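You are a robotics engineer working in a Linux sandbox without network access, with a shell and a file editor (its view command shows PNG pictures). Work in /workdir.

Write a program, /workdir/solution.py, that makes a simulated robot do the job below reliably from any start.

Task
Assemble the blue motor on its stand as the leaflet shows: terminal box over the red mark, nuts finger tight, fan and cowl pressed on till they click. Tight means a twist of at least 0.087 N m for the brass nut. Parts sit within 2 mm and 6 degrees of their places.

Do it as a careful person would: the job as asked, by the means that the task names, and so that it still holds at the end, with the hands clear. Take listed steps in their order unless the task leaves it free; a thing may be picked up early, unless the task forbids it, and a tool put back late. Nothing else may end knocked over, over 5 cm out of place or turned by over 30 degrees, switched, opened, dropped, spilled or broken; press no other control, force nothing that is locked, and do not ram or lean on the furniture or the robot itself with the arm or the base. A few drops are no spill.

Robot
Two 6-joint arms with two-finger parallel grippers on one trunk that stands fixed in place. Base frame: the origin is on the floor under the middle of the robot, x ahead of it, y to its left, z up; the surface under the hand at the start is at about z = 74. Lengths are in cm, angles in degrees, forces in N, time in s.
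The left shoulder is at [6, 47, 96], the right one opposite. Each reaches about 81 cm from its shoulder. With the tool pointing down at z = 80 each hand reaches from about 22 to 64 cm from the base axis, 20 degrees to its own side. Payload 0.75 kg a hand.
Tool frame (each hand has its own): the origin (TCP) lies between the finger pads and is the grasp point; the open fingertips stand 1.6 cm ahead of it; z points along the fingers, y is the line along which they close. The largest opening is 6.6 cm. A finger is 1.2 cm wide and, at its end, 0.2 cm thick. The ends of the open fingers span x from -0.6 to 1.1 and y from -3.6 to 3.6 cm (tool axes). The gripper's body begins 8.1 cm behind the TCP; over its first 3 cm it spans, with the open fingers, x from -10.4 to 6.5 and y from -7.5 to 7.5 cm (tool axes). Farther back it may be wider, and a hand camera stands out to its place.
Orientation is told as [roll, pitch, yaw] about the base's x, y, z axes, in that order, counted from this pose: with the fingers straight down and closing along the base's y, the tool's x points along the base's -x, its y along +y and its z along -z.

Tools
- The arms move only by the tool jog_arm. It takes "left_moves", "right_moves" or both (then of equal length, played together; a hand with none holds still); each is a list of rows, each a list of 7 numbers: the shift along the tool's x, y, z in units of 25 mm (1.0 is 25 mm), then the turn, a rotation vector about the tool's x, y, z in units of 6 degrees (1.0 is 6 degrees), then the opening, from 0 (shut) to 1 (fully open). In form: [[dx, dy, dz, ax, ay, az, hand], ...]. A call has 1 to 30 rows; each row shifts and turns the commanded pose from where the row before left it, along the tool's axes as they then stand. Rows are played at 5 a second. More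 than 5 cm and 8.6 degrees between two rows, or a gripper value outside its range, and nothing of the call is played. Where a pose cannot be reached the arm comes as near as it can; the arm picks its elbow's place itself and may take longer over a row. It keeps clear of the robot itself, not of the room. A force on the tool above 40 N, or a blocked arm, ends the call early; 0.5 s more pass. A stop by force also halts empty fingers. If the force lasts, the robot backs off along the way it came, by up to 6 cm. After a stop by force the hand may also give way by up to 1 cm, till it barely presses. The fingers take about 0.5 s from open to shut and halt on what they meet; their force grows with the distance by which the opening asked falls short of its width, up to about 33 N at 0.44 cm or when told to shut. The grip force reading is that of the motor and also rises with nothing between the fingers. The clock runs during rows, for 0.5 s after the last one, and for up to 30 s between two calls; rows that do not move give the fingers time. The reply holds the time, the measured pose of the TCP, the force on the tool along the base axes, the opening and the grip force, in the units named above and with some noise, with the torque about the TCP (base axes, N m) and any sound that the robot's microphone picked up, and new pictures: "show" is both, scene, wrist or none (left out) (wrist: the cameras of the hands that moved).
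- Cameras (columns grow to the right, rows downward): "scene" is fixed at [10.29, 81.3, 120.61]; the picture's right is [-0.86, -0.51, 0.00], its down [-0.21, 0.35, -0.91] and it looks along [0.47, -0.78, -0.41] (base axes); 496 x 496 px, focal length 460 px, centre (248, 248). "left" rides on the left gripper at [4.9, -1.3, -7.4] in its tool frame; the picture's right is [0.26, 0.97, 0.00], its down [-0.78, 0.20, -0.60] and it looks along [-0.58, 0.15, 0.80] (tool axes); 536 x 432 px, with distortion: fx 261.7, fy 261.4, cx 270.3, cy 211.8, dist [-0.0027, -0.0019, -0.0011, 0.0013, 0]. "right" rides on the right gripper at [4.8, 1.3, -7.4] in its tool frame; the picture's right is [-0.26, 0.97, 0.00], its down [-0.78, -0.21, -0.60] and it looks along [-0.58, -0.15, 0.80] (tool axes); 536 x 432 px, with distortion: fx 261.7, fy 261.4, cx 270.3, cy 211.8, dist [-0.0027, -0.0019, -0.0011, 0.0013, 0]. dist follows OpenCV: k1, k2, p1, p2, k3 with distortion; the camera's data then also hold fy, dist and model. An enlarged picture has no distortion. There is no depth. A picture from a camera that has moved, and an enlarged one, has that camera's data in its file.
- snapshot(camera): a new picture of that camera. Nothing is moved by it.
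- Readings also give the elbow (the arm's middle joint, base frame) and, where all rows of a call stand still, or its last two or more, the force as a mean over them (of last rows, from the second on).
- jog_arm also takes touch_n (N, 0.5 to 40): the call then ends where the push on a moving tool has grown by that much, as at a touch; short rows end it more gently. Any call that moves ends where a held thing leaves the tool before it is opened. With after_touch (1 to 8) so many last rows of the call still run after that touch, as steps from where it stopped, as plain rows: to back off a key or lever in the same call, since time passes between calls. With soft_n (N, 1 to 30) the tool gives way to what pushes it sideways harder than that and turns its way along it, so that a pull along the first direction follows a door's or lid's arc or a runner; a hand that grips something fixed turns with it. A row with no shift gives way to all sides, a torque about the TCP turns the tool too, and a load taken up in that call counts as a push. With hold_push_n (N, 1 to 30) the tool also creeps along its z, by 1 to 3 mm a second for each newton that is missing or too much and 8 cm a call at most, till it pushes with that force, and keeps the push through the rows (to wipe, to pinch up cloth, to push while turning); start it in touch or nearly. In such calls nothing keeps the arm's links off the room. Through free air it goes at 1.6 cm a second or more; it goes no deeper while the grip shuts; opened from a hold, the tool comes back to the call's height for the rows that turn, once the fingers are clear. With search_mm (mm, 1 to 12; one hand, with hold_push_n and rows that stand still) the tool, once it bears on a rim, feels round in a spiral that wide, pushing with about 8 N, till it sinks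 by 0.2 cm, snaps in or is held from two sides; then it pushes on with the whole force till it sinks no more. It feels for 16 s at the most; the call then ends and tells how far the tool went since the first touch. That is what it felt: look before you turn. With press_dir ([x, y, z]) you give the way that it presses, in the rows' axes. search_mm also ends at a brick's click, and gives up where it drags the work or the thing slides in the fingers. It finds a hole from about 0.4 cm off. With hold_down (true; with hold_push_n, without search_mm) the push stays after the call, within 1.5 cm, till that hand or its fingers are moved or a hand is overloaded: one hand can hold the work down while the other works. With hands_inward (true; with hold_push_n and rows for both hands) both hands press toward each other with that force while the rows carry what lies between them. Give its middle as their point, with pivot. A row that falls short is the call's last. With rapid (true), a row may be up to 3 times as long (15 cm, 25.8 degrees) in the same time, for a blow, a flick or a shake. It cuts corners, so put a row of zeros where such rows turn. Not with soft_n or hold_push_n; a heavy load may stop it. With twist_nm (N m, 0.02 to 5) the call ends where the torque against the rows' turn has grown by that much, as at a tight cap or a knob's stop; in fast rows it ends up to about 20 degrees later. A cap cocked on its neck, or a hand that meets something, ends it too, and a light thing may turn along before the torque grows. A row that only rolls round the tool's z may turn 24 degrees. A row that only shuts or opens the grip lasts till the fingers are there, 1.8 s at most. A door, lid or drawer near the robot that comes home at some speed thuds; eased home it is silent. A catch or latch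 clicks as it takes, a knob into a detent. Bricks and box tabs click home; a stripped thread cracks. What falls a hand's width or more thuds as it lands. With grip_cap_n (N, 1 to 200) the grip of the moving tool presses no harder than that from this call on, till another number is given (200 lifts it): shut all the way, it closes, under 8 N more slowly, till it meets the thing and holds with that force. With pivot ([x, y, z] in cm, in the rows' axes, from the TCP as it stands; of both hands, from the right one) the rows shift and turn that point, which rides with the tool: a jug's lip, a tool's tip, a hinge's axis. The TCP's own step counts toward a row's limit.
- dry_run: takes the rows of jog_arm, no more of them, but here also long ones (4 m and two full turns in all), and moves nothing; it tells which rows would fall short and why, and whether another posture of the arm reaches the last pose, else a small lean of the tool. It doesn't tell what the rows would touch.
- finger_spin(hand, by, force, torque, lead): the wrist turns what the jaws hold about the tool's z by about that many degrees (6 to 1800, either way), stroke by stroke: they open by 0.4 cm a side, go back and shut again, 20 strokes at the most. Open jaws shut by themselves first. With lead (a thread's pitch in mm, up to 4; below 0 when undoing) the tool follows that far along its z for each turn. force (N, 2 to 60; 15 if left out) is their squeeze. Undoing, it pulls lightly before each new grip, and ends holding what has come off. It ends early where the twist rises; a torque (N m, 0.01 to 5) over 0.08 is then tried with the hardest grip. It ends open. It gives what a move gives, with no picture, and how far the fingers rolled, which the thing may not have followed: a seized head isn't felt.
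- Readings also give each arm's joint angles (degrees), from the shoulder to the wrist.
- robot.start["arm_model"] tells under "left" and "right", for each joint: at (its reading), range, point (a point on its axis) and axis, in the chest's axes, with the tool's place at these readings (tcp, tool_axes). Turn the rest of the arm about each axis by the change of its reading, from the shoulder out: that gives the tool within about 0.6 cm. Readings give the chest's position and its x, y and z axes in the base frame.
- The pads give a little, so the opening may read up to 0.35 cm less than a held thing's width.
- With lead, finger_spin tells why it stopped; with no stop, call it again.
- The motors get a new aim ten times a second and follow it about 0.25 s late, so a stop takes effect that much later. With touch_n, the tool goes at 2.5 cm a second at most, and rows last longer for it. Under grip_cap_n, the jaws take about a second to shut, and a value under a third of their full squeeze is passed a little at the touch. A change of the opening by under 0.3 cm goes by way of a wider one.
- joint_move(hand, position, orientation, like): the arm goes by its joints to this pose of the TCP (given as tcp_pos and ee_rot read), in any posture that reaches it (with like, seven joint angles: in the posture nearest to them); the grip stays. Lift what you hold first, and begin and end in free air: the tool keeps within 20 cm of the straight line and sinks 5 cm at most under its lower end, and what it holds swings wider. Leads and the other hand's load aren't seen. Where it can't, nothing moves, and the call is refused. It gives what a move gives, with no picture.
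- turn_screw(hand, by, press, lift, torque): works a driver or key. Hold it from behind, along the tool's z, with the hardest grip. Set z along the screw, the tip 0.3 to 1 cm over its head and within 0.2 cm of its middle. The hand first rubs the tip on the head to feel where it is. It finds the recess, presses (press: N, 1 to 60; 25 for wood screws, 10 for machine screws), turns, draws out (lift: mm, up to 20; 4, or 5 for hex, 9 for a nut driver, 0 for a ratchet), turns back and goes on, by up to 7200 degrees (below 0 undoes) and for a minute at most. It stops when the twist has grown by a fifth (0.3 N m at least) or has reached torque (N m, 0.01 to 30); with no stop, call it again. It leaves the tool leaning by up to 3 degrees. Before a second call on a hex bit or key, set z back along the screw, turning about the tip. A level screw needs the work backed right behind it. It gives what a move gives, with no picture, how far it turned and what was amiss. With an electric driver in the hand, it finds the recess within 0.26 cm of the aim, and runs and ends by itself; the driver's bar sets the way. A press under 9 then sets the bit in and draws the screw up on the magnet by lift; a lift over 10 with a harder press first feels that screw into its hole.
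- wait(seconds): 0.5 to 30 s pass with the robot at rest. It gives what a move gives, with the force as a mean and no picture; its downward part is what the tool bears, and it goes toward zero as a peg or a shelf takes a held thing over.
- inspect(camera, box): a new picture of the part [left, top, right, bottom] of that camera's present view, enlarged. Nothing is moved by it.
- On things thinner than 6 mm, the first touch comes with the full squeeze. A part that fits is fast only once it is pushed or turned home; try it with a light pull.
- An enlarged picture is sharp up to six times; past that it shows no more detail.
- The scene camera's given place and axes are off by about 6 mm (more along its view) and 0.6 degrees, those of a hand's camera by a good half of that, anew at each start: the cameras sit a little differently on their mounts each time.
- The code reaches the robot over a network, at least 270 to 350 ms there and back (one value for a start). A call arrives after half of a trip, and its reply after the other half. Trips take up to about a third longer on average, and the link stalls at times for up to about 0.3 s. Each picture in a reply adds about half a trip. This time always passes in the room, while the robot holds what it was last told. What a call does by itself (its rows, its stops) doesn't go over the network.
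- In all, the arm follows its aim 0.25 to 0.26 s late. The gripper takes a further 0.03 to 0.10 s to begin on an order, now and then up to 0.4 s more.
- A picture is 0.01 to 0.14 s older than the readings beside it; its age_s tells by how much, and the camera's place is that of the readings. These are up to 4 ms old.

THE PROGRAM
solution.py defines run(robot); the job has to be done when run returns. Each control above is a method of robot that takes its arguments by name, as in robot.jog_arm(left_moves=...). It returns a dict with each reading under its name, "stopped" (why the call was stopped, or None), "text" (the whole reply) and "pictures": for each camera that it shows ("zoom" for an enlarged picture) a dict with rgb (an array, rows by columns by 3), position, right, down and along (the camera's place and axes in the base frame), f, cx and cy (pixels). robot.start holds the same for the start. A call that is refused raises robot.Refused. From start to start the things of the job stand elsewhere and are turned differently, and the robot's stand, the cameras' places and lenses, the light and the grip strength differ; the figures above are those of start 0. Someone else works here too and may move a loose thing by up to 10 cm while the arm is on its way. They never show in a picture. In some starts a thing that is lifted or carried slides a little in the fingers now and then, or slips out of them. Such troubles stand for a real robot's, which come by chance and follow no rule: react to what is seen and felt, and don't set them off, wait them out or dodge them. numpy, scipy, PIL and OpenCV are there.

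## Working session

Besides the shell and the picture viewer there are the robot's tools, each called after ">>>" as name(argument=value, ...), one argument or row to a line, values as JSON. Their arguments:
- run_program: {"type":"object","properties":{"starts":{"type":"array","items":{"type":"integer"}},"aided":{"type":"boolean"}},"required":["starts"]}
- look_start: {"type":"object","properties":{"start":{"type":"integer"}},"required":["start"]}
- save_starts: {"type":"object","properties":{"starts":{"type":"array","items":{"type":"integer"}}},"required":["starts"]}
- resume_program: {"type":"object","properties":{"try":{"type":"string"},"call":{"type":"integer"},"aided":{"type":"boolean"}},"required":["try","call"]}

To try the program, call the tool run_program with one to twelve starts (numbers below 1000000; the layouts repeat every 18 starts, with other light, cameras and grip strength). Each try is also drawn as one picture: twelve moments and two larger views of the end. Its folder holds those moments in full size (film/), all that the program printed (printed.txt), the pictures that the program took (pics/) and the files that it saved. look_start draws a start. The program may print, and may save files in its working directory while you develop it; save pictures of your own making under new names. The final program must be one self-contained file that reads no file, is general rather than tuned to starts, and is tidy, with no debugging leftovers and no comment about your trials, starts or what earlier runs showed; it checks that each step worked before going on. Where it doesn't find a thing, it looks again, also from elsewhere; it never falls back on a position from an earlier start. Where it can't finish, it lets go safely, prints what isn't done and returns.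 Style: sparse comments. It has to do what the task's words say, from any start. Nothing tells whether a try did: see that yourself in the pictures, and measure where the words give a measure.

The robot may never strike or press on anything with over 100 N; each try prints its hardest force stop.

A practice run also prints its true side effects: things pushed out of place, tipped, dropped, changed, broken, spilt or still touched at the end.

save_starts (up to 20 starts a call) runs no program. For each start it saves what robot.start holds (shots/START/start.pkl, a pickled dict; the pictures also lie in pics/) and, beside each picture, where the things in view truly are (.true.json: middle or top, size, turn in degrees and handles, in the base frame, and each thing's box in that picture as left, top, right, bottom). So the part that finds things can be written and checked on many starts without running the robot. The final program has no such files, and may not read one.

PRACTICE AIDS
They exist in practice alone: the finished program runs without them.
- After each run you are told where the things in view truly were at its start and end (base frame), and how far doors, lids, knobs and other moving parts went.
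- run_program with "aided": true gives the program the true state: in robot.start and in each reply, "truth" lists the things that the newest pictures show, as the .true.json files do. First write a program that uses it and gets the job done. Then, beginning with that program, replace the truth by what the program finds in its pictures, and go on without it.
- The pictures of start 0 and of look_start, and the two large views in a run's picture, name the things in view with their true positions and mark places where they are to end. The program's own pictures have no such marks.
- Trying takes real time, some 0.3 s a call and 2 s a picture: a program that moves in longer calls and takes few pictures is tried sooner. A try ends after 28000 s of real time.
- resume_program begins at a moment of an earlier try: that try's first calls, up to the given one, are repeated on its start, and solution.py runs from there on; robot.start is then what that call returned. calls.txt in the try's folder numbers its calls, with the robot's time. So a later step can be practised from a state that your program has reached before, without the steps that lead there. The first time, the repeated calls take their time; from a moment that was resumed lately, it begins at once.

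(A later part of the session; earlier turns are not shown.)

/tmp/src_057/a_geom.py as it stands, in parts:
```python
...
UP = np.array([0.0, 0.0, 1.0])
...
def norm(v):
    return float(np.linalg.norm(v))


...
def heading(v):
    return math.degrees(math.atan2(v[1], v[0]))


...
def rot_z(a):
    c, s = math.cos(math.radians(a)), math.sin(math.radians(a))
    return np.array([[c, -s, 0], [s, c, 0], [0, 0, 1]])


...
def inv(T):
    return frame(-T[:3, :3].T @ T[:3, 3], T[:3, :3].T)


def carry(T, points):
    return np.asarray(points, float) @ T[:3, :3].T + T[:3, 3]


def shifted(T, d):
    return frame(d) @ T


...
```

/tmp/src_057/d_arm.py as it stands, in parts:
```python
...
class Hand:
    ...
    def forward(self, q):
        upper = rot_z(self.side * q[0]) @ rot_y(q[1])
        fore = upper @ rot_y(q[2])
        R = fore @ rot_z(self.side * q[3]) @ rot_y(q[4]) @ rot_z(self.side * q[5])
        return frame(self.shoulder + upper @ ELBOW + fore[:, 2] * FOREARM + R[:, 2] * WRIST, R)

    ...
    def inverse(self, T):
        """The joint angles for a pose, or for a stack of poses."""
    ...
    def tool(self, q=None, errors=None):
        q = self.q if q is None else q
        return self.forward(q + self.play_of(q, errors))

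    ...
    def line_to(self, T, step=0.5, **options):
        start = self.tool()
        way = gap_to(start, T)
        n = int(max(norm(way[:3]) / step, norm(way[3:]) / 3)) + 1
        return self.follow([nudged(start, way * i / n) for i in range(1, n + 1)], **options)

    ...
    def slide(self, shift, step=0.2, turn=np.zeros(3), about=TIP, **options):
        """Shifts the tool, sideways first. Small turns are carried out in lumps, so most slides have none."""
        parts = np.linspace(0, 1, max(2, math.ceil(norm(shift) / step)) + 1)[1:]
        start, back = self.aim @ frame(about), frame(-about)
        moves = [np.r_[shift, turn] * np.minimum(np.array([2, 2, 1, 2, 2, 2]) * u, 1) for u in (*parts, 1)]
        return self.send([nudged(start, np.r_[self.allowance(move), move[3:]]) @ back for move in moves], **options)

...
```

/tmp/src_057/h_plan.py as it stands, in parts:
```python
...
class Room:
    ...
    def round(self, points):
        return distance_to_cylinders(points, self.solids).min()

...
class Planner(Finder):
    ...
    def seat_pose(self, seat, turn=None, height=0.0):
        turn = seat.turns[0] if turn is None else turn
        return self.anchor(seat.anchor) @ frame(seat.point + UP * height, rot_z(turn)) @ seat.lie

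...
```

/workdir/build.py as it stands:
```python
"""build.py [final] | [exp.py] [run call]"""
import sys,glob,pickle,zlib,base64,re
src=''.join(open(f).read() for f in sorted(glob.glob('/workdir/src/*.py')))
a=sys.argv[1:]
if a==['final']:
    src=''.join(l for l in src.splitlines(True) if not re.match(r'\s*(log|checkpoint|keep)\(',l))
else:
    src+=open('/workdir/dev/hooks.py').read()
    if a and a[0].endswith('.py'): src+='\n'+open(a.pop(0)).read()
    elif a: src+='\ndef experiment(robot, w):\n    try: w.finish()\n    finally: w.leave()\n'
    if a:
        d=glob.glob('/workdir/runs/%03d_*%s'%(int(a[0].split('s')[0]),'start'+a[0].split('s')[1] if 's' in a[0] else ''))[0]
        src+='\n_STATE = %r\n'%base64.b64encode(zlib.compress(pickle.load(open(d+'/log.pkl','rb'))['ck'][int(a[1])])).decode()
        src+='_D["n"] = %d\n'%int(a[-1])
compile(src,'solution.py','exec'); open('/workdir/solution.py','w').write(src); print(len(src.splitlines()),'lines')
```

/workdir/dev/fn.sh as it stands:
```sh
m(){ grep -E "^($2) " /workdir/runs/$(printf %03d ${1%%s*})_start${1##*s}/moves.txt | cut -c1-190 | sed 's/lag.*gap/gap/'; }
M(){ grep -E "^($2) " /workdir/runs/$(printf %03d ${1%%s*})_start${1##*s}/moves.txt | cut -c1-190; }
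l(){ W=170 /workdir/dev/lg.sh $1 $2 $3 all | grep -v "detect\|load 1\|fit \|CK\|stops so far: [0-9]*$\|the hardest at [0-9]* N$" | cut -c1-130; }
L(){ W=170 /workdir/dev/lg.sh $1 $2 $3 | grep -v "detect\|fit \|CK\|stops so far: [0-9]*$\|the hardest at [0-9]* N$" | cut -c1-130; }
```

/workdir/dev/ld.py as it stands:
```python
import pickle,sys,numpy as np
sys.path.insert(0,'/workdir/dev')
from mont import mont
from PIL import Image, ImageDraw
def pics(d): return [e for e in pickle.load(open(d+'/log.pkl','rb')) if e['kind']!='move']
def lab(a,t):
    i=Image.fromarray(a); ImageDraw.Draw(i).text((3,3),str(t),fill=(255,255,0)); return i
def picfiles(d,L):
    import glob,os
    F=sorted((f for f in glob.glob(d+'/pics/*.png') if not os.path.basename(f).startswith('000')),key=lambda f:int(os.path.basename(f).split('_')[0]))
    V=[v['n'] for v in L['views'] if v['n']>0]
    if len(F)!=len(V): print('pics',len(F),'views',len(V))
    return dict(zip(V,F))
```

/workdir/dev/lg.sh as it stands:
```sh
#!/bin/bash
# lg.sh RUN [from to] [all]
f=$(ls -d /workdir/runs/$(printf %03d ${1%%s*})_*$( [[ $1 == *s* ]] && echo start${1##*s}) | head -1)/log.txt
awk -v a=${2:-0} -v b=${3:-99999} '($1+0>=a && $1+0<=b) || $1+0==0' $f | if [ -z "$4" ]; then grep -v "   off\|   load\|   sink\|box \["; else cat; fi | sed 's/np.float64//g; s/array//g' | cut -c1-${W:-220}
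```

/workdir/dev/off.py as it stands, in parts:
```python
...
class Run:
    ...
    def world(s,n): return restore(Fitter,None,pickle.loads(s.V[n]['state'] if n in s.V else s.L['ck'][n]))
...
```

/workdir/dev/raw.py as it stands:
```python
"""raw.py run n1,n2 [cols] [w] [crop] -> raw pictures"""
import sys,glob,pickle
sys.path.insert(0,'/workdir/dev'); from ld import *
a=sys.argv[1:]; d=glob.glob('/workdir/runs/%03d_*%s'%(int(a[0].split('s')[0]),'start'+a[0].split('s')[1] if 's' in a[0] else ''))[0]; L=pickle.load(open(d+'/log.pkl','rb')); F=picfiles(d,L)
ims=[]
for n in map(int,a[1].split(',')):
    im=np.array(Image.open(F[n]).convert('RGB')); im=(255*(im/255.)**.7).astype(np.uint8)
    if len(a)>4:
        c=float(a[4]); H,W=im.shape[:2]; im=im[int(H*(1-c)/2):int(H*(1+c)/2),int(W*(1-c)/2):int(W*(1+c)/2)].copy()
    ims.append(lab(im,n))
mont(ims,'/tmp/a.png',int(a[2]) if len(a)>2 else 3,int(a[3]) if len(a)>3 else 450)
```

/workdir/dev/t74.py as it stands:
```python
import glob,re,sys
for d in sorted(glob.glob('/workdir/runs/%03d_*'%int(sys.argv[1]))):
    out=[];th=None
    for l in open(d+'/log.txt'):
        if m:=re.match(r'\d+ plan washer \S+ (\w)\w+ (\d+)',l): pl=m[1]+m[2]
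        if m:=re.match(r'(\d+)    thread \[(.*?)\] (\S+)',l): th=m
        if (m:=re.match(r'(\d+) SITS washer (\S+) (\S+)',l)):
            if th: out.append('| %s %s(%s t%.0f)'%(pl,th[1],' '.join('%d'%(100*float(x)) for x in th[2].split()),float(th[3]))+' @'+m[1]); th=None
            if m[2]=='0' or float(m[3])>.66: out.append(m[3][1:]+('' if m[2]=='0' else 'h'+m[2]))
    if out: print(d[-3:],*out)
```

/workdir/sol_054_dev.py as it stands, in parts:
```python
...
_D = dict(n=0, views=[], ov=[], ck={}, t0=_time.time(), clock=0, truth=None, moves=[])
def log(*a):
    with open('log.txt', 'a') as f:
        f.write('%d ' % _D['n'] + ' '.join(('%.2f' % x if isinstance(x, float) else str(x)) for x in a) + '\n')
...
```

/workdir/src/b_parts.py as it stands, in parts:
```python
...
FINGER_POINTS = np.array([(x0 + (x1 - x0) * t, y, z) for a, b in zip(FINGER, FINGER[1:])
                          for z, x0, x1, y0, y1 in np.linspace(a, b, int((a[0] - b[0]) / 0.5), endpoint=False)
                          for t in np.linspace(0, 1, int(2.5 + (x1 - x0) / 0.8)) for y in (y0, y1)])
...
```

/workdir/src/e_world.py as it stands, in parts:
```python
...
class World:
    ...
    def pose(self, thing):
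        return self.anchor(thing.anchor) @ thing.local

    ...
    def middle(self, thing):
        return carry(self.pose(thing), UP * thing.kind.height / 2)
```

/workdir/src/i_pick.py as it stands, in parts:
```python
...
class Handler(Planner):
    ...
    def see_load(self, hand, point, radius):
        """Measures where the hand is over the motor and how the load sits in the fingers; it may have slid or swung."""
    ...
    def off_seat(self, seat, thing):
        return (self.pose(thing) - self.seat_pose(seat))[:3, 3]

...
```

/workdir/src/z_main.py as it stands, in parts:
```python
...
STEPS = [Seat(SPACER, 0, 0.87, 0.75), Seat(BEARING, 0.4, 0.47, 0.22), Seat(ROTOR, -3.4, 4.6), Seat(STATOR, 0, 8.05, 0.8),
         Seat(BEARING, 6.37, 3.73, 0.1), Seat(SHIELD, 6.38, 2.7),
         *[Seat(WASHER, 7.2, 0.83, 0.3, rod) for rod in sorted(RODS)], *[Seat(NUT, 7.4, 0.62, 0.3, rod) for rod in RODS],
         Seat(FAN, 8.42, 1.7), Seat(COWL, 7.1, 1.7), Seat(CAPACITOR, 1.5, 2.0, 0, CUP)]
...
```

View /tmp/a.png

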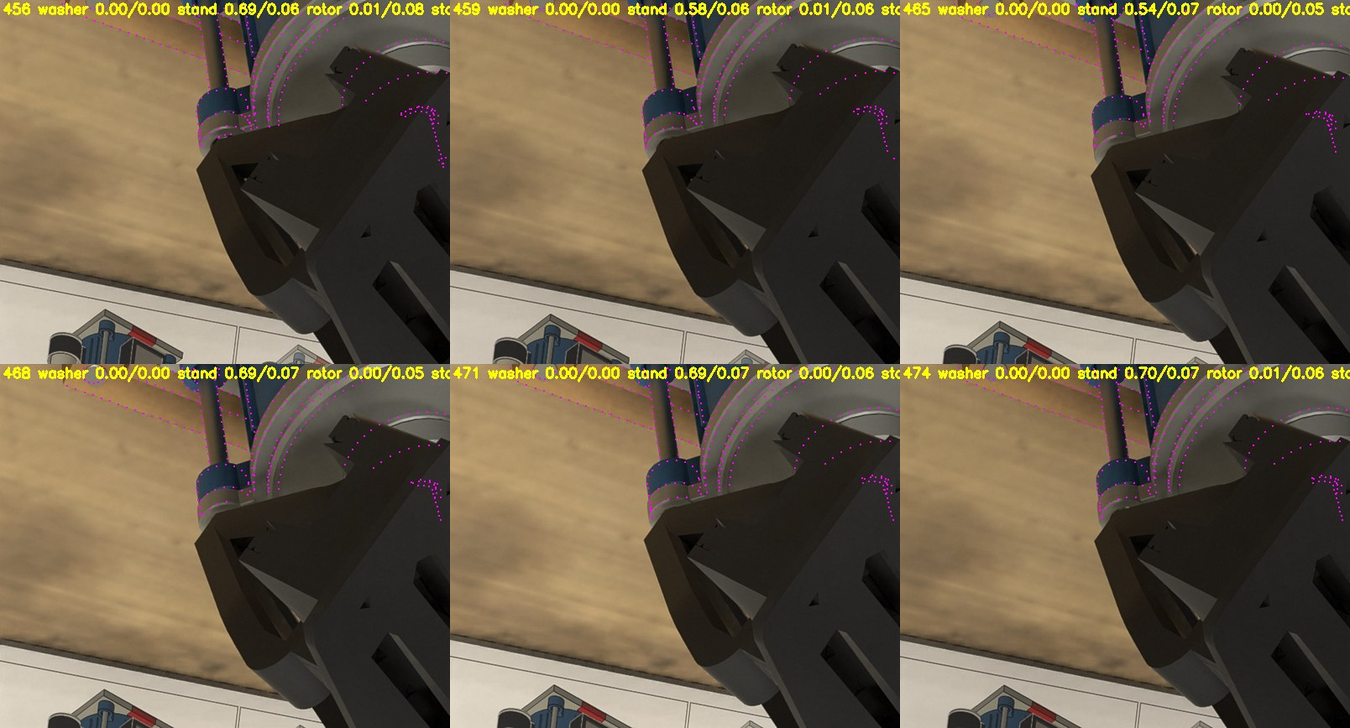

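```bash
cd /workdir && . dev/fn.sh; M 58s216 "45[3-9]|4[6-9][0-9]" | grep " l " | cut -c1-150; sed -n 80,140p dev/hooks.py
```

```text
457 l rows 3 tcp [62.88  4.53 87.42] lag [-0.06 -0.58 -0.84 -0.03 -0.   -0.17] q [38. 59. 37. -5. 46. 10.] gap 1.33 F [-3.  2.  1.] M [ 0.01 -0.03  0.
460 l rows 3 tcp [62.88  4.53 87.4 ] lag [-0.12 -0.37 -1.12  0.03  0.06 -0.26] q [38. 59. 37. -5. 46. 10.] gap 1.33 F [-3.  2.  1.] M [0.08 0.08 0.01]
463 l rows 3 tcp [62.87  4.51 87.35] lag [-0.2  -0.3  -1.32  0.14  0.17 -0.32] q [38. 59. 37. -5. 46. 10.] gap 1.33 F [-10.   7.   1.] M [ 0.02 -0.06 
466 l rows 3 tcp [62.9   4.51 87.3 ] lag [-0.24 -0.25 -1.51  0.19  0.31 -0.4 ] q [38. 59. 37. -5. 46. 10.] gap 1.33 F [-12.   9.   0.] M [-0.02 -0.15 
469 l rows 3 tcp [62.92  4.5  87.31] lag [-0.27 -0.22 -1.56  0.23  0.37 -0.44] q [38. 59. 37. -5. 46. 10.] gap 1.33 F [-10.   8.   0.] M [-0.04 -0.18 
472 l rows 3 tcp [62.95  4.52 87.32] lag [-0.24 -1.05 -0.24  0.09 -0.17 -0.22] q [38. 59. 36. -5. 46. 10.] gap 1.33 F [-4.  2.  0.] M [-0.01 -0.09  0.
475 l rows 3 tcp [62.95  4.55 87.28] lag [-0.21 -1.45 -0.01  0.11 -0.09 -0.3 ] q [38. 59. 36. -5. 46. 10.] gap 1.33 F [ 3. -3. -0.] M [-0.08 -0.16  0.
478 l rows 3 tcp [62.88  4.62 87.12] lag [-0.1  -1.69 -0.23 -0.03  0.14 -0.09] q [38. 59. 37. -5. 46. 10.] gap 1.33 F [10. -8. -0.] M [-0.03 -0.07  0.
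481 l rows 3 tcp [62.86  4.66 87.01] lag [-0.04 -1.58 -0.26 -0.1  -0.02  0.02] q [38. 59. 37. -5. 46. 10.] gap 1.29 F [ 12. -10.   1.] M [ 0.09  0.13 
484 l rows 3 tcp [62.94  4.61 87.27] lag [-0.01 -0.67 -0.78 -0.07 -0.14 -0.03] q [38. 59. 36. -5. 46. 10.] gap 1.29 F [-11.   8.   0.] M [-0.04  0.   
487 l rows 3 tcp [63.02  4.54 87.15] lag [-0.03 -0.59 -0.72 -0.03 -0.16 -0.05] q [38. 60. 36. -5. 46. 10.] gap 1.29 F [-12.  10.  -0.] M [-0.05 -0.03 
490 l rows 3 tcp [63.09  4.47 87.13] lag [-0.01 -0.83 -0.01 -0.14 -0.28  0.07] q [38. 60. 36. -5. 46. 10.] gap 1.29 F [ 5. -4.  3.] M [0.09 0.17 0.02]
        finally: _D['quiet'] = False
        if found:
            log('  detect', kind.name, [(t.local[:3, 3].round(1).tolist(), round(t.match, 2)) for t in found], '%.1fs' % (_time.time() - t0))
            keep(w, view, found, 'det ' + kind.name)
        return found
    @_wrap(Hand, 'send')
    def _(old, h, aims, *a, **k):
        why = old(h, aims, *a, **k)
        with open('moves.txt', 'a') as f:
            f.write('%d %s rows %d tcp %s lag %s q %s gap %.2f F %s M %s %s\n' % (_D['n'], h.name[0], len(aims), h.tool()[:3, 3], h.inverse(h.aim) - h.q, h.q.round(0), h.gap, h.force.round(0), h.torque, why or ''))
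        return why
def keep(w, view, things, txt=''):
    im = overlay(w, view, things); cv2.putText(im, '%d %s' % (view.n, txt), (3, 16), 0, 0.55, (255, 255, 0), 2)
    _D['ov'].append((view.n, txt, cv2.imencode('.jpg', im[..., ::-1], [1, 88])[1].tobytes()))
_run = globals().get('run')
def run(robot):
    install(); r = _Robot(robot)
    try:
        if 'experiment' in globals():
            w = None
            if _STATE:
                w = restore(Fitter, r, _pk.loads(_zl.decompress(_b64.b64decode(_STATE))))
                for h in w.hands.values(): h.take(robot.start)
            experiment(r, w)
        else: _run(r)
    except Exception:
        log(_tb.format_exc()); print(_tb.format_exc()[-900:])
    finally:
        log('END real', round(_time.time() - _D['t0']), 'cpu', round(_time.process_time()), 'clock', _D['clock'])
        _pk.dump({k: _D[k] for k in ('views', 'ov', 'ck')}, open('log.pkl', 'wb'))
_STATE = None
```

```bash
cd /workdir; python dev/t74.py 55 | cut -c1-260; cat > dev/t91.py <<'EOF'
import glob,re,sys
for d in sorted(glob.glob('/workdir/runs/%03d_*'%int(sys.argv[1]))):
    out=[];th=[];pl=''
    for l in open(d+'/log.txt'):
        if m:=re.match(r'\d+ plan washer \S+ (\w)\w+ (\d+)',l): pl=m[1]+m[2]
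        if m:=re.match(r'(\d+)    thread \[(.*?)\] (\S+)',l): th.append(m)
        if (m:=re.match(r'(\d+) (SITS washer 0 (.*)|TROUBLE.*)',l)):
            if th: out.append('| %s@%s n%d z%d t%.0f'%(pl,th[0][1],len(th),100*float(th[-1][2].split()[2]),float(th[-1][3]))); th=[]
            out.append('/'.join('%d'%(100*float(x)) for x in m[3].split()) if m[3] else 'T')
    if out: print(d[-3:],*out)
EOF
python dev/t91.py 57 | cut -c1-220
```

```text
145 | l4 342(-1 5 76 t2) @345 .75 | l20 381(2 2 53 t1) @384 .82 | l0 427(2 -1 72 t1) @430 .83 | l8 522(6 -1 60 t1) @525 .72
146 | l0 354(-3 3 64 t1) @357 .89 | l12 387(1 1 63 t3) @390 .89 | l0 417(4 2 75 t1) @420 .79 | l0 462(5 -3 65 t0) @465 .87
148 | l0 435(6 -4 64 t1) @438 .80 | l0 469(0 -7 75 t0) @472 .79 | l0 504(-5 5 65 t0) @507 .80 | l0 540(-2 11 53 t1) @543 .77
149 | l8 354(4 2 62 t0) @357 .82 | l20 387(8 1 63 t0) @390 .73 | l0 442(1 3 76 t0) @445 .75 | l4 487(-1 -3 47 t1) @490 .83
150 | l0 365(-1 1 55 t2) @368 .92 | l12 395(2 3 63 t0) @398 .90 | l0 426(0 1 75 t1) @429 .84 | l0 457(-4 7 56 t1) @460 .83
151 | l4 395(-2 3 59 t1) @398 .88 | l16 427(-4 5 61 t1) @430 .68 | l0 456(-2 -1 70 t0) @459 .83 | l4 494(1 5 67 t2) @497 .81
157 | l8 365(-1 6 65 t1) @368 .57 .70h0.35 | l20 395(-2 6 69 t1) @398 .56 .53 .47 .49 .50 .54 | l0 486(-5 1 67 t0) @489 .83 | l4 528(-3 2 70 t2) @531 .93
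158 | r30 323(11 0 64 t1) @326 .50 .38 .74h0.20 | r0 432(1 -5 66 t2) @435 .82 | l12 494(-1 -3 59 t3) @497 .55 .71 | r0 535(2 2 72 t1) @538 .84
160 | l8 367(4 1 66 t0) @370 .82 | l20 396(-3 6 68 t2) @399 .50 .54 .48 .62 .51 .54 .72h0.20 | l0 469(4 -5 65 t1) @472 .85 | l4 505(-3 7 56 t14) @508 .90
198 | l30 430(-1 1 57 t2) @433 .85 | l40 459(2 -1 56 t1) @462 .82 | l12 496(1 -1 65 t1) @499 .77 | l25 535(-1 -1 64 t3) @538 .85
199 | l4@314 n4 z36 t1 78/54/14 | l20@345 n7 z30 t1 81/56/20 | l0@389 n6 z52 t2 71/43/10 | l8@428 n8 z35 t2 84/68/14
201 | l16@334 n6 z48 t1 67/52/12 | l30@375 n15 z32 t0 82/39/11 T T T T | l4@475 n11 z47 t7 75/64/6 T T | l20@538 n10 z46 t2 81/59/17
203 T | l8@357 n4 z44 t1 80/66/15 | l20@390 n5 z33 t1 86/57/5 | l0@424 n8 z49 t5 80/47/5 | l4@467 n5 z40 t1 83/64/12
205 T | l4@401 n4 z45 t0 79/59/7 | l20@435 n5 z53 t1 83/71/12 | l0@479 n5 z23 t3 83/51/6 | l4@520 n6 z26 t2 84/69/8
207 | l4@332 n6 z52 t1 85/63/5 | l20@377 n5 z53 t1 85/56/20 | l0@411 n5 z45 t1 88/45/6 | l8@447 n7 z22 t3 89/73/19
208 T T | r25@335 n5 z32 t3 73/45/16 | r40@370 n10 z39 t17 77/34/39 | l12@415 n9 z41 t3 88/66/16 | l30@457 n17 z38 t32 T | r0@527 n15 z51 t2 81/68/11
209 T T T T T T | l0@780 n45 z39 t1 96/46/11 | l8@925 n6 z44 t2 84/35/31 | l0@962 n8 z37 t6 80/44/5 | l0@1003 n6 z48 t4 90/40/5 T T T T T T T
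211 | l8@375 n6 z42 t1 88/70/6 | l20@414 n9 z44 t2 85/57/7 | l0@456 n4 z42 t1 85/56/7 | l4@489 n5 z36 t1 81/71/6
213 | l4@380 n5 z32 t1 84/73/13 | l20@413 n6 z52 t2 85/56/6 | l0@457 n8 z42 t2 80/40/7 T T T
214 | l8@360 n4 z48 t0 81/64/11 | l20@400 n10 z30 t1 76/52/23 | l0@445 n5 z41 t1 79/69/6 | l4@480 n7 z36 t3 85/64/7 T T T
216 T T T | l30@415 n6 z44 t6 86/39/8 | l40@452 n20 z52 t13 T T T T T T T T T T
234 T | l30@390 n4 z50 t1 83/51/8 | l40@426 n18 z72 t18 T T | l40@493 n20 z51 t23 T 52/41/79 26/39/91 | l12@598 n7 z39 t1 85/64/4 | l25@641 n16 z40 t2 83/56/13 T
```

```bash
cd /workdir && ls dev | tr '\n' ' '; echo; cat dev/off.py; head -c 1500 dev/t88.py; grep -h -A12 '"tie rod washer"' shots/0/pics/*left*.true.json | tr -d ' \n' | cut -c1-300
```

```text
bad.py eng.py fn.sh hooks.py ld.py lg.sh lib0.py map.py meas.py mont.py off.py ov.py raw.py snug.py stand0.py steps.py sub.py t1.py t10.py t11.py t12.py t13.py t14.py t15.py t16.py t17.py t18.py t19.py t2.py t20.py t21.py t3.py t30.py t31.py t32.py t33.py t34.py t35.py t36.py t37.py t38.py t39.py t4.py t40.py t41.py t42.py t43.py t44.py t45.py t5.py t50.py t51.py t52.py t53.py t54.py t55.py t56.py t57.py t6.py t60.py t61.py t62.py t63.py t64.py t65.py t7.py t70.py t71.py t72.py t73.py t74.py t75.py t76.py t77.py t78.py t79.py t8.py t80.py t81.py t82.py t83.py t84.py t85.py t86.py t87.py t88.py t89.py t9.py t90.py t91.py tr.sh wz.py x1.py x10.py x11.py x12.py x13.py x14.py x15.py x2.py x3.py x30.py x4.py x40.py x5.py x6.py x7.py x8.py x9.py 
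"""offline replay helpers"""
import glob,pickle,time,os,sys
for _f in sorted(glob.glob('/workdir/src/*.py'))+['/workdir/dev/hooks.py']: exec(compile(open(_f).read(),_f,'exec'))
sys.path.insert(0,'/workdir/dev')
from ld import lab,mont,Image,picfiles
def log(*a): pass
class Run:
    def __init__(s,name):
        s.d=glob.glob('/workdir/runs/'+name)[0]; s.L=pickle.load(open(s.d+'/log.pkl','rb')); s.V={v['n']:v for v in s.L['views']}; s.F=picfiles(s.d,s.L)
    def world(s,n): return restore(Fitter,None,pickle.loads(s.V[n]['state'] if n in s.V else s.L['ck'][n]))
    def view(s,w,n):
        e=s.V[n]; st=pickle.loads(e['state'])
        for k,h in w.hands.items(): h.q,h.gap=st['hands'][k]['q'],st['hands'][k]['gap']
        f=s.F[n]; v=w.view(e['name'],dict(e['pic'],rgb=np.array(Image.open(f).convert('RGB')))); v.n=n; return v
def truth_of(s):
    import re
    blk=open('/workdir/truth_all.txt').read().split('--- ')[1:][s%18]; out=[]
    for l in blk.strip().split('\n')[1:]:
        a=[eval(t) for t in re.findall(r'\[[^\]]*\]',l)]; out.append((l.split('[')[0].strip(),np.array(a[0]),float(l.split(']')[2].split()[0])))
    return out
class Fake: pass
def fresh(s):
    r=Fake(); r.start=pickle.load(open(f'/workdir/shots/{s}/start.pkl','rb')); return Fitter(r)
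"""bundle adjustment of the shield's rings"""
import os; os.environ['OMP_NUM_THREADS']=os.environ['OPENBLAS_NUM_THREADS']='1'
exec(open('/workdir/dev/off.py').read())
V=pickle.load(open('/tmp/shv.pkl','rb')); rng=np.random.default_rng(1); sel=[]
for lo,hi,k in ((0,36,22),(36,50,22),(50,90,16)):
    c=[o for o in V if lo<o[4]<hi and o[3]>1.5]; sel+=[c[i][:2] for i in rng.permutation(len(c))[:k]]
import re
for d in sorted(glob.glob('/workdir/runs/05[457]*'))[::2]:
    if '209' in d: continue
    m=re.findall(r'(\d+) SITS end shield 0 0\.[5-9]',open(d+'/log.txt').read())
    if m: sel.append((os.path.basename(d),int(m[-1])))
S=[];last=None
for r,n in sorted(sel):
    if '209' in r: continue
    if r!=last: R=Run(r); last=r
    w=R.world(n); v=R.view(w,n); S.append((w,v))
P=dict(a=[4.2,.78],b=[3.88,.8],c=[3.88,1.08],c2=[3.83,1.15],d=[3.61,1.15],e=[3.61,.8],f=[1.8,.8],g=[1.79,2.0],g2=[1.74,2.06],h=[.58,2.06],l0=[.72,.22],l1=[.72,.78],l2=[.44,.8],l3=[.36,.71],r1=[.273,7.93],r2=[.16,8.05],t1=[.4,13.38],t2=[.3,13.5])
def build():
    p={k:tuple(v) for k,v in P.items()}
    s=Shape(0.15).turned([(3.6,0,0),(3.6,.22,0),(p['a'][0],.22,0),p['a'],p['b'],p['c'],p['c2'],p['d'],p['e'],p['f'],p['g'],p['g2'],p['h'],(.57,1.0,0)])
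    for at in RODS: s.turned([p['l0'],p['l1'],p['l2'],p['l3'],(.36,.22,0)],at,1.5)
    r=Shape(.04)
    for at in RODS: r.turned([(p['r1'][0],7.2,0),p['r1'],p['r2'],(0,p['r2'][1])],at)
    t=Shape(.08).turned([(.4,11.9,0),p['t1'],p['t2'],(0,p['t2'][1])])
    return s,r,{"time_s":0.0,"things":[{"name":"rotor","centre":[72.8,35.4,76.0],"size":[4.0,4.0,13.5],"yaw":0.0,"tilt":90,"foot_top_z":[73.3,78.7],"box":[221,266,286,287]},{"name":"spacerring","centre":[52.2,39.9,75.9],"size":[2.5,2.5,0.4],"yaw":-94.0,"tilt":0,"foot_top_z":[75.7,76.1],"box":[301,193,317,207]},{"n
```

```bash
cd /workdir && tail -c +1500 dev/t88.py; python - <<'EOF'
import json,glob
for f in glob.glob('/workdir/shots/0/pics/*.true.json')[:1]:
    for t in json.load(open(f))['things']:
        if 'washer' in t['name']: print(t); break
EOF
python dev/raw.py 58s216 453,470,479,482 2 650 0.45
```

```text
,t
keys=list(P)
for it in range(7):
    s,r,t=build(); N=2*len(keys); H=np.eye(N)*30; b=np.zeros(N); sup={k:[0,0] for k in keys}
    for w,v in S:
        h=w.hands[v.name]; sh=[o for o in w.motor() if o.kind is SHIELD][0]; ro=[o for o in w.motor() if o.kind is ROTOR][0]
        sh.shape,ro.shape=s,t; rods=Thing(None,'stand',np.eye(4),None,r); sh.doubt=spread(.01,.001,.01,.5); ro.doubt=spread(.01,.001,.01,.01)
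        at=np.arange(54)[SLOT[h.name]][15:]; w.cov[at,at]+=(PLAY_DOUBT*6)**2
        T=[sh,rods,ro]+([h.load] if h.load else []); 
        if h.load: h.load.doubt=spread(.05,.05,2,2)
        w.fit(v,T)(); placed=[(o,inv(v.pose)@w.pose(o)) for o in T]; Js=[];rs=[];ws=[]
        for o,M in placed[:3]:
            rows,_=v.edges_of(o.shape,M,[(q.shape,Q) for q,Q in placed if q is not o])
            if not len(rows): continue
            local=carry(M,rows[:,:3]); nn=v.normals(local,rows[:,3:6]@M[:3,:3].T); sc=v.f/local[:,2]; sg=np.hypot(1.5,(.03 if it<3 else .012)*sc)
            off,st=v.edges_across(v.pixels(local),nn,int(2.3*sg.mean())+1); pull=st*np.exp(-.5*(off/sg[:,None])**2); tot=pull.sum(1)+1e-9
            g=np.c_[nn,-(nn*local[:,:2]).sum(1)/local[:,2]]*sc[:,None]; J=np.zeros((len(rows),N+7)); J[:,N:N+6]=np.c_[g,np.cross(local,g)]; gl=g@M[:3,:3]
            if o is sh: J[:,-1]=np.cross(rows[:,:3],gl)[:,2]
            for i,row in enumerate(rows):
                L=o.shape.labels[int(row[10])]; k=[k for k in keys if L[0]=='ring' and np.allclose(P[k],L[1:])]
                if L[0]=='flank' and o is rods and L[2]<7.5: k=['r1']
                if not k: continue
                k=k[0]; c=np.array(min(RODS,key=lambda a:norm(row[:2]-a))) if k[0] in 'lr' else np.zeros(2)
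                J[i,2*keys.index(k)]=gl[i,:2]@unit(row[:2]-c); J[i,2*keys.index(k)+1]=gl[i,2]; sup[k][0]+=min(2*pull[i].max(),1); sup[k][1]+=1
            Js.append(J); rs.append((pull*off).sum(1)/tot); ws.append(tot/(tot+.25)/(3*sg**2))
        J,rr,ww=map(np.concatenate,(Js,rs,ws)); A=J.T@(J*ww[:,None]); c=J.T@(ww*rr); K=A[:N,N:]@np.linalg.inv(A[N:,N:]+np.eye(7)*10)
        H+=A[:N,:N]-K@A[N:,:N]; b+=c[:N]-K@c[N:]
    i=2*keys.index('r2')+1; H[i,i]+=1e9
    d=np.linalg.solve(H,b)*1.3
    for i,k in enumerate(keys): P[k]=list(np.array(P[k])+np.clip(d[2*i:2*i+2],-.03,.03))
    if it in (0,3,6): print(it,' '.join('%s %.3f/%.3f(%.2f)'%(k,*P[k],sup[k][0]/max(sup[k][1],1)) for k in keys),flush=True)
print('shield turn',np.array([wrap(4*heading([o for o in w.motor() if o.kind is SHIELD][0].local[:,0]))/4 for w,v in S]).round(1))
pickle.dump(P,open('/tmp/P.pkl','wb'))
{'name': 'tie rod washer', 'centre': [56.1, 40.8, 76.0], 'size': [1.4, 1.4, 0.2], 'yaw': -94.0, 'tilt': 0, 'foot_top_z': [75.9, 76.1], 'box': [121, 357, 130, 363]}
```

View /tmp/a.png

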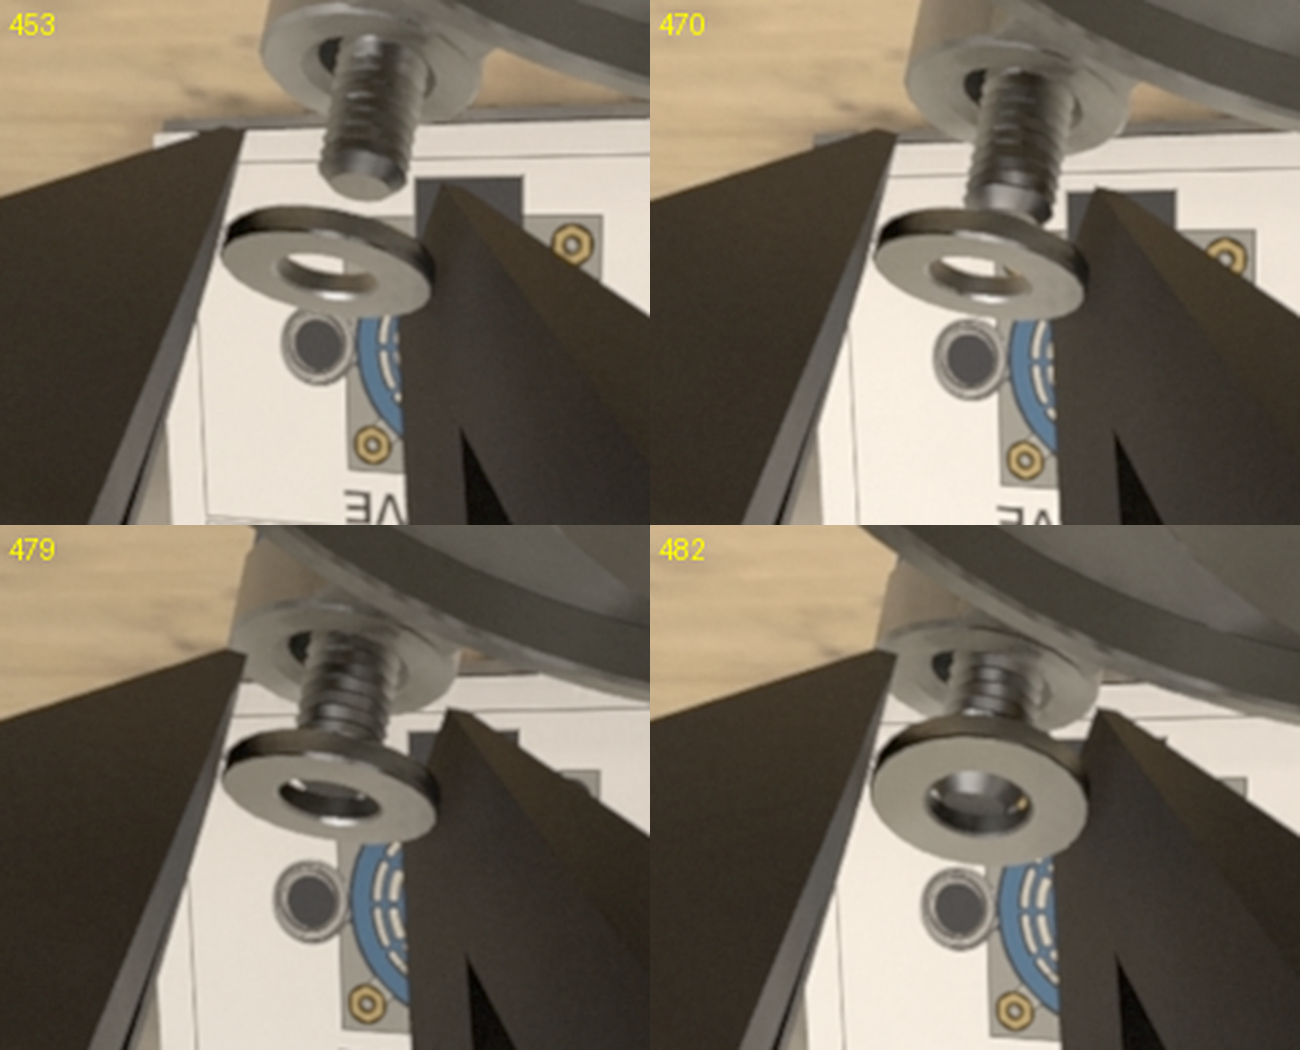

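```bash
cd /workdir && cat > dev/x40.py <<'EOF'
def tr():
    c = [t['centre'] for t in _D['truth'] if 'washer' in t['name'] and t['centre'][2] > 85.5]
    return c
def both(w, hand, seat, tag):
    washer = hand.load; R = rot_z(-heading(w.middle(washer) - hand.shoulder))
    w.see_load(hand, w.middle(washer), 3.7); a = R @ w.off_seat(seat, washer); m = washer.match
    w.see_load(hand, w.middle(washer) - UP * 0.4, 1.4); b = R @ w.off_seat(seat, washer)
    log('BOTH', tag, a, '%.2f' % m, b, '%.2f' % washer.match, 'tilt', np.degrees(R @ w.pose(washer)[:3, 2])[:2].round(0), washer.local[:3, 3], tr(), (R @ hand.force).round(0))
def experiment(robot, w):
    hand = next(h for h in w.hands.values() if h.load)
    seat = STEPS[w.done]; washer = hand.load
    R = rot_z(-heading(w.middle(washer) - hand.shoulder))
    both(w, hand, seat, 'start'); log('BOTH rod', w.seat_pose(seat)[:3, 3])
    def go(d):
        p = hand.forward(hand.q)[:3, 3]; hand.slide(R.T @ d); log('BOTH   cmd', np.array(d), 'got', R @ (hand.forward(hand.q)[:3, 3] - p), (hand.inverse(hand.aim) - hand.q)[[1, 2, 4]])
    hand.line_to(shifted(hand.tool(), R.T @ [-1.2, 0, 1.0]))
    for k in range(22):
        off = R @ w.off_seat(seat, washer)
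        if off[2] < 0.45: break
        want = np.array([-max(0, off[2] - 1.1) * 0.5, 0, max(off[2] - 0.2, 0.0)])
        d = want - off; d[0] = np.clip(0.7 * d[0], 0, 0.3); d[1] *= 0.7
        if off[2] < 1.25: d[2] = -0.14 if norm(off[:2]) < 0.07 else -0.02
        go(d)
        both(w, hand, seat, k)
EOF
python build.py dev/x40.py 57s216 452
```

```text
2368 lines
```

>>> resume_program(
  try="057_start216",
  call=452,
  aided=true,
)

```text
start 216: the program ran to its end; ended at 974 s after 69 calls; force stops 0; side effects: mo shield is still touched; mo washer is still touched; picture: runs/059_start216/film.png
truly, at the start (base frame, cm): rotor middle [72.8, 35.4, 76.0], turned 0.0 degrees; spacer ring middle [52.2, 39.9, 75.9], turned -94.0 degrees; ball bearing middle [51.4, 33.9, 75.4], turned -94.0 degrees; ball bearing middle [50.9, 27.9, 75.4], turned -94.0 degrees; stator middle [64.6, -4.9, 77.3], turned 96.0 degrees; end shield middle [61.3, -21.4, 75.1], turned -104.0 degrees; run capacitor middle [48.5, 17.4, 76.6], turned 70.0 degrees; tie rod washer middle [56.1, 40.8, 76.0], turned -94.0 degrees; tie rod washer middle [55.7, 36.0, 76.0], turned -94.0 degrees; tie rod washer middle [55.4, 31.2, 76.0], turned -94.0 degrees; tie rod washer middle [55.0, 26.4, 76.0], turned -94.0 degrees; cooling fan middle [74.3, 40.4, 75.0], turned -65.0 degrees; fan cowl middle [48.4, -18.2, 76.1], turned -112.0 degrees; brass nut middle [48.2, 39.7, 75.5], turned -107.0 degrees; brass nut middle [46.3, 25.4, 75.5], turned 108.0 degrees; brass nut middle [47.1, 33.3, 75.5], turned 111.0 degrees
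truly, at the end (base frame, cm): rotor middle [59.6, 7.9, 81.5], turned 6.0 degrees; stator middle [58.7, 6.4, 81.4], turned -90.0 degrees; end shield middle [59.6, 7.8, 85.4], turned -90.0 degrees; run capacitor middle [48.5, 17.4, 76.6], turned 70.0 degrees; tie rod washer middle [56.0, 40.8, 76.0], turned -94.0 degrees; tie rod washer middle [63.3, 11.6, 85.4], turned -145.0 degrees; tie rod washer middle [63.3, 4.2, 86.1], turned 143.0 degrees; cooling fan middle [74.3, 40.4, 75.0], turned -65.0 degrees; fan cowl middle [48.4, -18.2, 76.1], turned -112.0 degrees; brass nut middle [48.1, 39.7, 75.5], turned -108.0 degrees; brass nut middle [46.2, 25.4, 75.5], turned 108.0 degrees; brass nut middle [47.0, 33.4, 75.5], turned 110.0 degrees; brass nut middle [46.7, 30.0, 75.5], turned -94.0 degrees; motor flange middle [59.6, 7.9, 81.8], turned -90.0 degrees; rotor block middle [72.6, 22.0, 76.6], turned -91.0 degrees; motor leaflet middle [91.6, 12.8, 87.3], turned -87.0 degrees
```

```bash
cd /workdir; grep "BOTH" runs/059_start216/log.txt | sed 's/BOTH//; s/  */ /g; s/\[ /[/g' | cut -c1-150
```

```text
454 start [0.09 -0.04 1.18] 0.78 [0.07 -0.05 1.16] 0.87 tilt [0. -0.] [0.39 0.02 1.15] [[63.1, 4.2, 86.7]] [5. 1. 1.]
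454 rod [63.27 4.36 85.33]
456 cmd [0.3 0.03 -0.2 ] got [0.23 -0.01 0.26] [-0.97 -0.87 -0.1 ]
458 0 [-0.83 -0.07 2.23] 0.77 [-0.82 -0.07 2.25] 0.89 tilt [-10. -3.] [0.33 0.03 1.15] [[62.4, 4.7, 87.8]] [-2. 0. 1.]
459 cmd [0.17 0.05 -0.2 ] got [0.1 -0.02 -0.06] [-0.37 -1.04 -0.13]
461 1 [-0.69 -0.1 2.25] 0.85 [-0.68 -0.11 2.27] 0.91 tilt [-11. -3.] [0.33 0.03 1.14] [[62.5, 4.6, 87.8]] [-12. 1. 1.]
462 cmd [0.07 0.08 -0.2 ] got [0.04 0.03 -0.32] [-0.46 -0.96 -0.13]
464 2 [-0.6 -0.12 2.03] 0.82 [-0.6 -0.11 2.03] 0.86 tilt [-11. -3.] [0.33 0.03 1.14] [[62.6, 4.5, 87.5]] [-6. 0. 1.]
465 cmd [0.09 0.08 -0.2 ] got [0.1 0.03 -0.2 ] [-0.4 -0.99 0.09]
467 3 [-0.47 -0.14 1.88] 0.85 [-0.48 -0.13 1.88] 0.88 tilt [-11. -3.] [0.33 0.03 1.14] [[62.7, 4.5, 87.4]] [-2. -1. 2.]
468 cmd [0.07 0.09 -0.2 ] got [-0.03 0.12 -0.36] [-0.34 -1.24 0.07]
470 4 [-0.49 -0.06 1.58] 0.85 [-0.48 -0.05 1.6 ] 0.85 tilt [-11. -3.] [0.33 0.03 1.14] [[62.7, 4.5, 87.1]] [-15. 0. 0.]
471 cmd [0.16 0.04 -0.2 ] got [0.13 0.05 -0.2 ] [-0.24 -1.32 0.17]
473 5 [-0.32 -0.04 1.46] 0.82 [-0.32 -0.03 1.48] 0.89 tilt [-11. -3.] [0.33 0.03 1.14] [[62.9, 4.4, 87.0]] [-14. -0. 0.]
474 cmd [0.09 0.02 -0.2 ] got [0.11 0.04 -0.3 ] [-0.43 -0.99 0.06]
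476 6 [-0.18 -0.05 1.24] 0.83 [-0.18 -0.04 1.24] 0.87 tilt [-11. -3.] [0.33 0.03 1.14] [[63.0, 4.4, 86.7]] [-7. 0. 1.]
477 cmd [0.08 0.03 -0.02] got [0.08 0.07 -0.21] [-0.65 -0.73 0.01]
479 7 [-0.07 -0. 1.08] 0.87 [-0.07 0.01 1.08] 0.86 tilt [-11. -3.] [0.33 0.03 1.14] [[63.1, 4.3, 86.6]] [-7. -0. 1.]
480 cmd [0.05 -0. -0.14] got [-0.03 0.01 -0.37] [-0.58 -0.96 0.02]
482 8 [-0.05 0. 0.79] 0.83 [-0.04 0.01 0.8 ] 0.85 tilt [-11. -3.] [0.33 0.03 1.15] [[63.1, 4.3, 86.3]] [-15. 0. 0.]
483 cmd [0.03 -0.01 -0.14] got [-0.01 0.05 -0.21] [-0.52 -0.83 -0.16]
485 9 [-0.01 0.02 0.67] 0.81 [0. 0.03 0.67] 0.87 tilt [-11. -3.] [0.32 0.03 1.15] [[63.1, 4.3, 86.2]] [-14. 1. 1.]
486 cmd [0. -0.02 -0.14] got [0.06 0.02 -0.04] [-0.69 -0.14 -0.25]
488 10 [0.11 -0. 0.68] 0.81 [0.1 0.01 0.64] 0.92 tilt [-11. -3.] [0.32 0.03 1.15] [[63.2, 4.2, 86.1]] [4. -0. 2.]
489 cmd [0. -0. -0.02] got [-0.01 0.04 -0.11] [-0.78 -0.1 -0.2 ]
491 11 [0.12 0.01 0.63] 0.84 [0.12 0.02 0.63] 0.92 tilt [-12. -3.] [0.32 0.03 1.16] [[63.2, 4.2, 86.1]] [1. -0. 3.]
492 cmd [0. -0.01 -0.02] got [0.02 0.03 -0.12] [-0.72 -0.24 0.12]
494 12 [0.18 0.03 0.6 ] 0.84 [0.18 0.04 0.61] 0.87 tilt [-12. -3.] [0.32 0.03 1.17] [[63.3, 4.2, 86.1]] [4. -0. 4.]
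495 cmd [0. -0.03 -0.02] got [-0.03 0. -0.1 ] [-0.62 -0.42 0.26]
497 13 [0.19 0.03 0.59] 0.85 [0.19 0.04 0.61] 0.88 tilt [-12. -3.] [0.31 0.03 1.17] [[63.3, 4.2, 86.1]] [9. -0. 5.]
498 cmd [0. -0.03 -0.02] got [-0.04 -0.01 -0.09] [-0.54 -0.47 0.24]
500 14 [0.19 0.04 0.61] 0.83 [0.18 0.05 0.62] 0.88 tilt [-12. -3.] [0.31 0.03 1.17] [[63.3, 4.2, 86.1]] [-7. 0. 3.]
501 cmd [0. -0.03 -0.02] got [-0.03 -0.01 -0.1 ] [-0.52 -0.42 0.17]
503 15 [0.18 0.02 0.6 ] 0.88 [0.17 0.02 0.6 ] 0.89 tilt [-12. -3.] [0.31 0.03 1.17] [[63.3, 4.2, 86.1]] [-8. 1. 3.]
504 cmd [0. -0.02 -0.02] got [-0.02 0. -0.08] [-0.51 -0.35 0.07]
506 16 [0.19 0.03 0.6 ] 0.88 [0.18 0.03 0.6 ] 0.88 tilt [-12. -3.] [0.31 0.03 1.18] [[63.3, 4.2, 86.1]] [-7. 1. 4.]
507 cmd [0. -0.02 -0.02] got [-0.02 0. -0.09] [-0.52 -0.28 0.01]
509 17 [0.19 0.03 0.59] 0.87 [0.18 0.03 0.6 ] 0.87 tilt [-12. -3.] [0.31 0.03 1.18] [[63.3, 4.2, 86.1]] [-7. -0. 4.]
510 cmd [0. -0.02 -0.02] got [-0.02 0. -0.09] [-0.48 -0.27 -0.03]
512 18 [0.19 0.03 0.59] 0.86 [0.19 0.04 0.6 ] 0.89 tilt [-12. -3.] [0.31 0.03 1.18] [[63.3, 4.2, 86.1]] [-6. 1. 5.]
513 cmd [0. -0.03 -0.02] got [-0.02 0. -0.09] [-0.46 -0.24 -0.07]
515 19 [0.2 0.03 0.6 ] 0.85 [0.19 0.04 0.61] 0.88 tilt [-12. -3.] [0.31 0.03 1.17] [[63.3, 4.2, 86.1]] [-6. 1. 4.]
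516 cmd [0. -0.03 -0.02] got [-0.01 0.01 -0.09] [-0.48 -0.2 -0.1 ]
518 20 [0.2 0.02 0.59] 0.82 [0.2 0.02 0.59] 0.88 tilt [-12. -3.] [0.31 0.03 1.18] [[63.3, 4.2, 86.1]] [-10. 0. 4.]
519 cmd [0. -0.01 -0.02] got [-0.02 0.02 -0.07] [-0.46 -0.2 -0.12]
521 21 [0.21 0.03 0.58] 0.81 [0.2 0.03 0.59] 0.89 tilt [-12. -3.] [0.31 0.03 1.17] [[63.3, 4.2, 86.1]] [-9. 1. 5.]
```

```bash
cd /workdir && cat > dev/t92.py <<'EOF'
exec(open('/workdir/dev/off.py').read())
import re
rows=[]
for d in sorted(glob.glob('/workdir/runs/05[457]_*')):
    R=Run(os.path.basename(d)); txt=open(d+'/log.txt').read().split('\n'); pl=None; out=[]
    for l in txt:
        if m:=re.match(r'\d+ plan (\w+) \S+ (\w)\w+ (\d+)',l): pl=(m[2],int(m[3])) if m[1]=='washer' else None
        if m:=re.match(r'\d+    off \[(.*?)\]',l): off=np.array(m[1].split(),float)
        if pl and (m:=re.match(r'(\d+) gap',l)): o=off
        if pl and (m:=re.match(r'(\d+) === CK hover',l)):
            w=R.world(int(m[1])); h=[h for h in w.hands.values() if h.load][0]
            low=-carry(inv(h.load.local),FINGER_POINTS[:6])[:,2].min(); low0=-carry(inv(h.taken),FINGER_POINTS[:6])[:,2].min()
            c=carry(h.load.local,UP*.1)
            rows.append((pl[1],o[2],low0,low,c[0],c[2],pl[0]=='r')); pl=None
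rows=np.array(rows)
for lo,hi in ((0,5),(5,13),(13,22),(22,33),(33,50)):
    r=rows[(rows[:,0]>=lo)&(rows[:,0]<hi)]; print(lo,hi,len(r),'mean',r.mean(0),'sd',r.std(0)[1:6],'low range',r[:,3].min().round(2),r[:,3].max().round(2),'zmax',r[:,5].max().round(2))
print(rows[rows[:,0]>=25])
EOF
python dev/t92.py
```

```text
0 5 64 mean [ 1.38 -0.02  0.18  0.17  0.32  1.33  0.06] sd [0.07 0.08 0.08 0.11 0.08] low range -0.1 0.36 zmax 1.59
5 13 26 mean [ 9.54 -0.    0.25  0.24  0.36  1.31  0.  ] sd [0.08 0.08 0.09 0.08 0.08] low range 0.07 0.39 zmax 1.47
13 22 22 mean [19.45  0.    0.3   0.31  0.39  1.3   0.  ] sd [0.07 0.07 0.07 0.1  0.07] low range 0.19 0.56 zmax 1.43
22 33 15 mean [28.   -0.02  0.27  0.27  0.47  1.34  0.2 ] sd [0.08 0.15 0.15 0.16 0.1 ] low range 0.07 0.75 zmax 1.47
33 50 8 mean [40.62  0.11  0.45  0.44  0.38  1.26  0.12] sd [0.1  0.12 0.1  0.14 0.1 ] low range 0.33 0.61 zmax 1.4
[[30.   -0.01  0.22  0.26  0.44  1.38  0.  ]
 [25.    0.19  0.76  0.75  0.    1.04  1.  ]
 [45.   -0.03  0.28  0.44  0.24  1.4   0.  ]
 [25.   -0.03  0.26  0.27  0.44  1.36  0.  ]
 [30.    0.04  0.35  0.34  0.46  1.28  0.  ]
 [40.    0.19  0.51  0.41  0.46  1.23  0.  ]
 [25.   -0.11  0.17  0.28  0.61  1.26  0.  ]
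 [30.   -0.1   0.19  0.21  0.5   1.4   0.  ]
 [40.    0.06  0.37  0.38  0.47  1.25  0.  ]
 [30.   -0.03  0.24  0.23  0.58  1.35  1.  ]
 [30.   -0.11  0.17  0.19  0.5   1.43  0.  ]
 [40.   -0.03  0.35  0.33  0.41  1.37  0.  ]
 [25.   -0.05  0.28  0.27  0.45  1.35  0.  ]
 [30.   -0.09  0.2   0.13  0.56  1.47  0.  ]
 [25.    0.1   0.39  0.41  0.24  1.28  1.  ]
 [40.    0.23  0.5   0.58  0.1   1.33  1.  ]
 [30.   -0.    0.29  0.2   0.51  1.41  0.  ]
 [30.   -0.02  0.26  0.27  0.5   1.34  0.  ]
 [40.    0.2   0.69  0.61  0.33  1.07  0.  ]
 [30.   -0.09  0.22  0.22  0.55  1.37  0.  ]
 [40.    0.18  0.47  0.4   0.48  1.22  0.  ]
 [40.    0.05  0.39  0.35  0.54  1.23  0.  ]
 [25.   -0.05  0.07  0.07  0.73  1.44  0.  ]]
```

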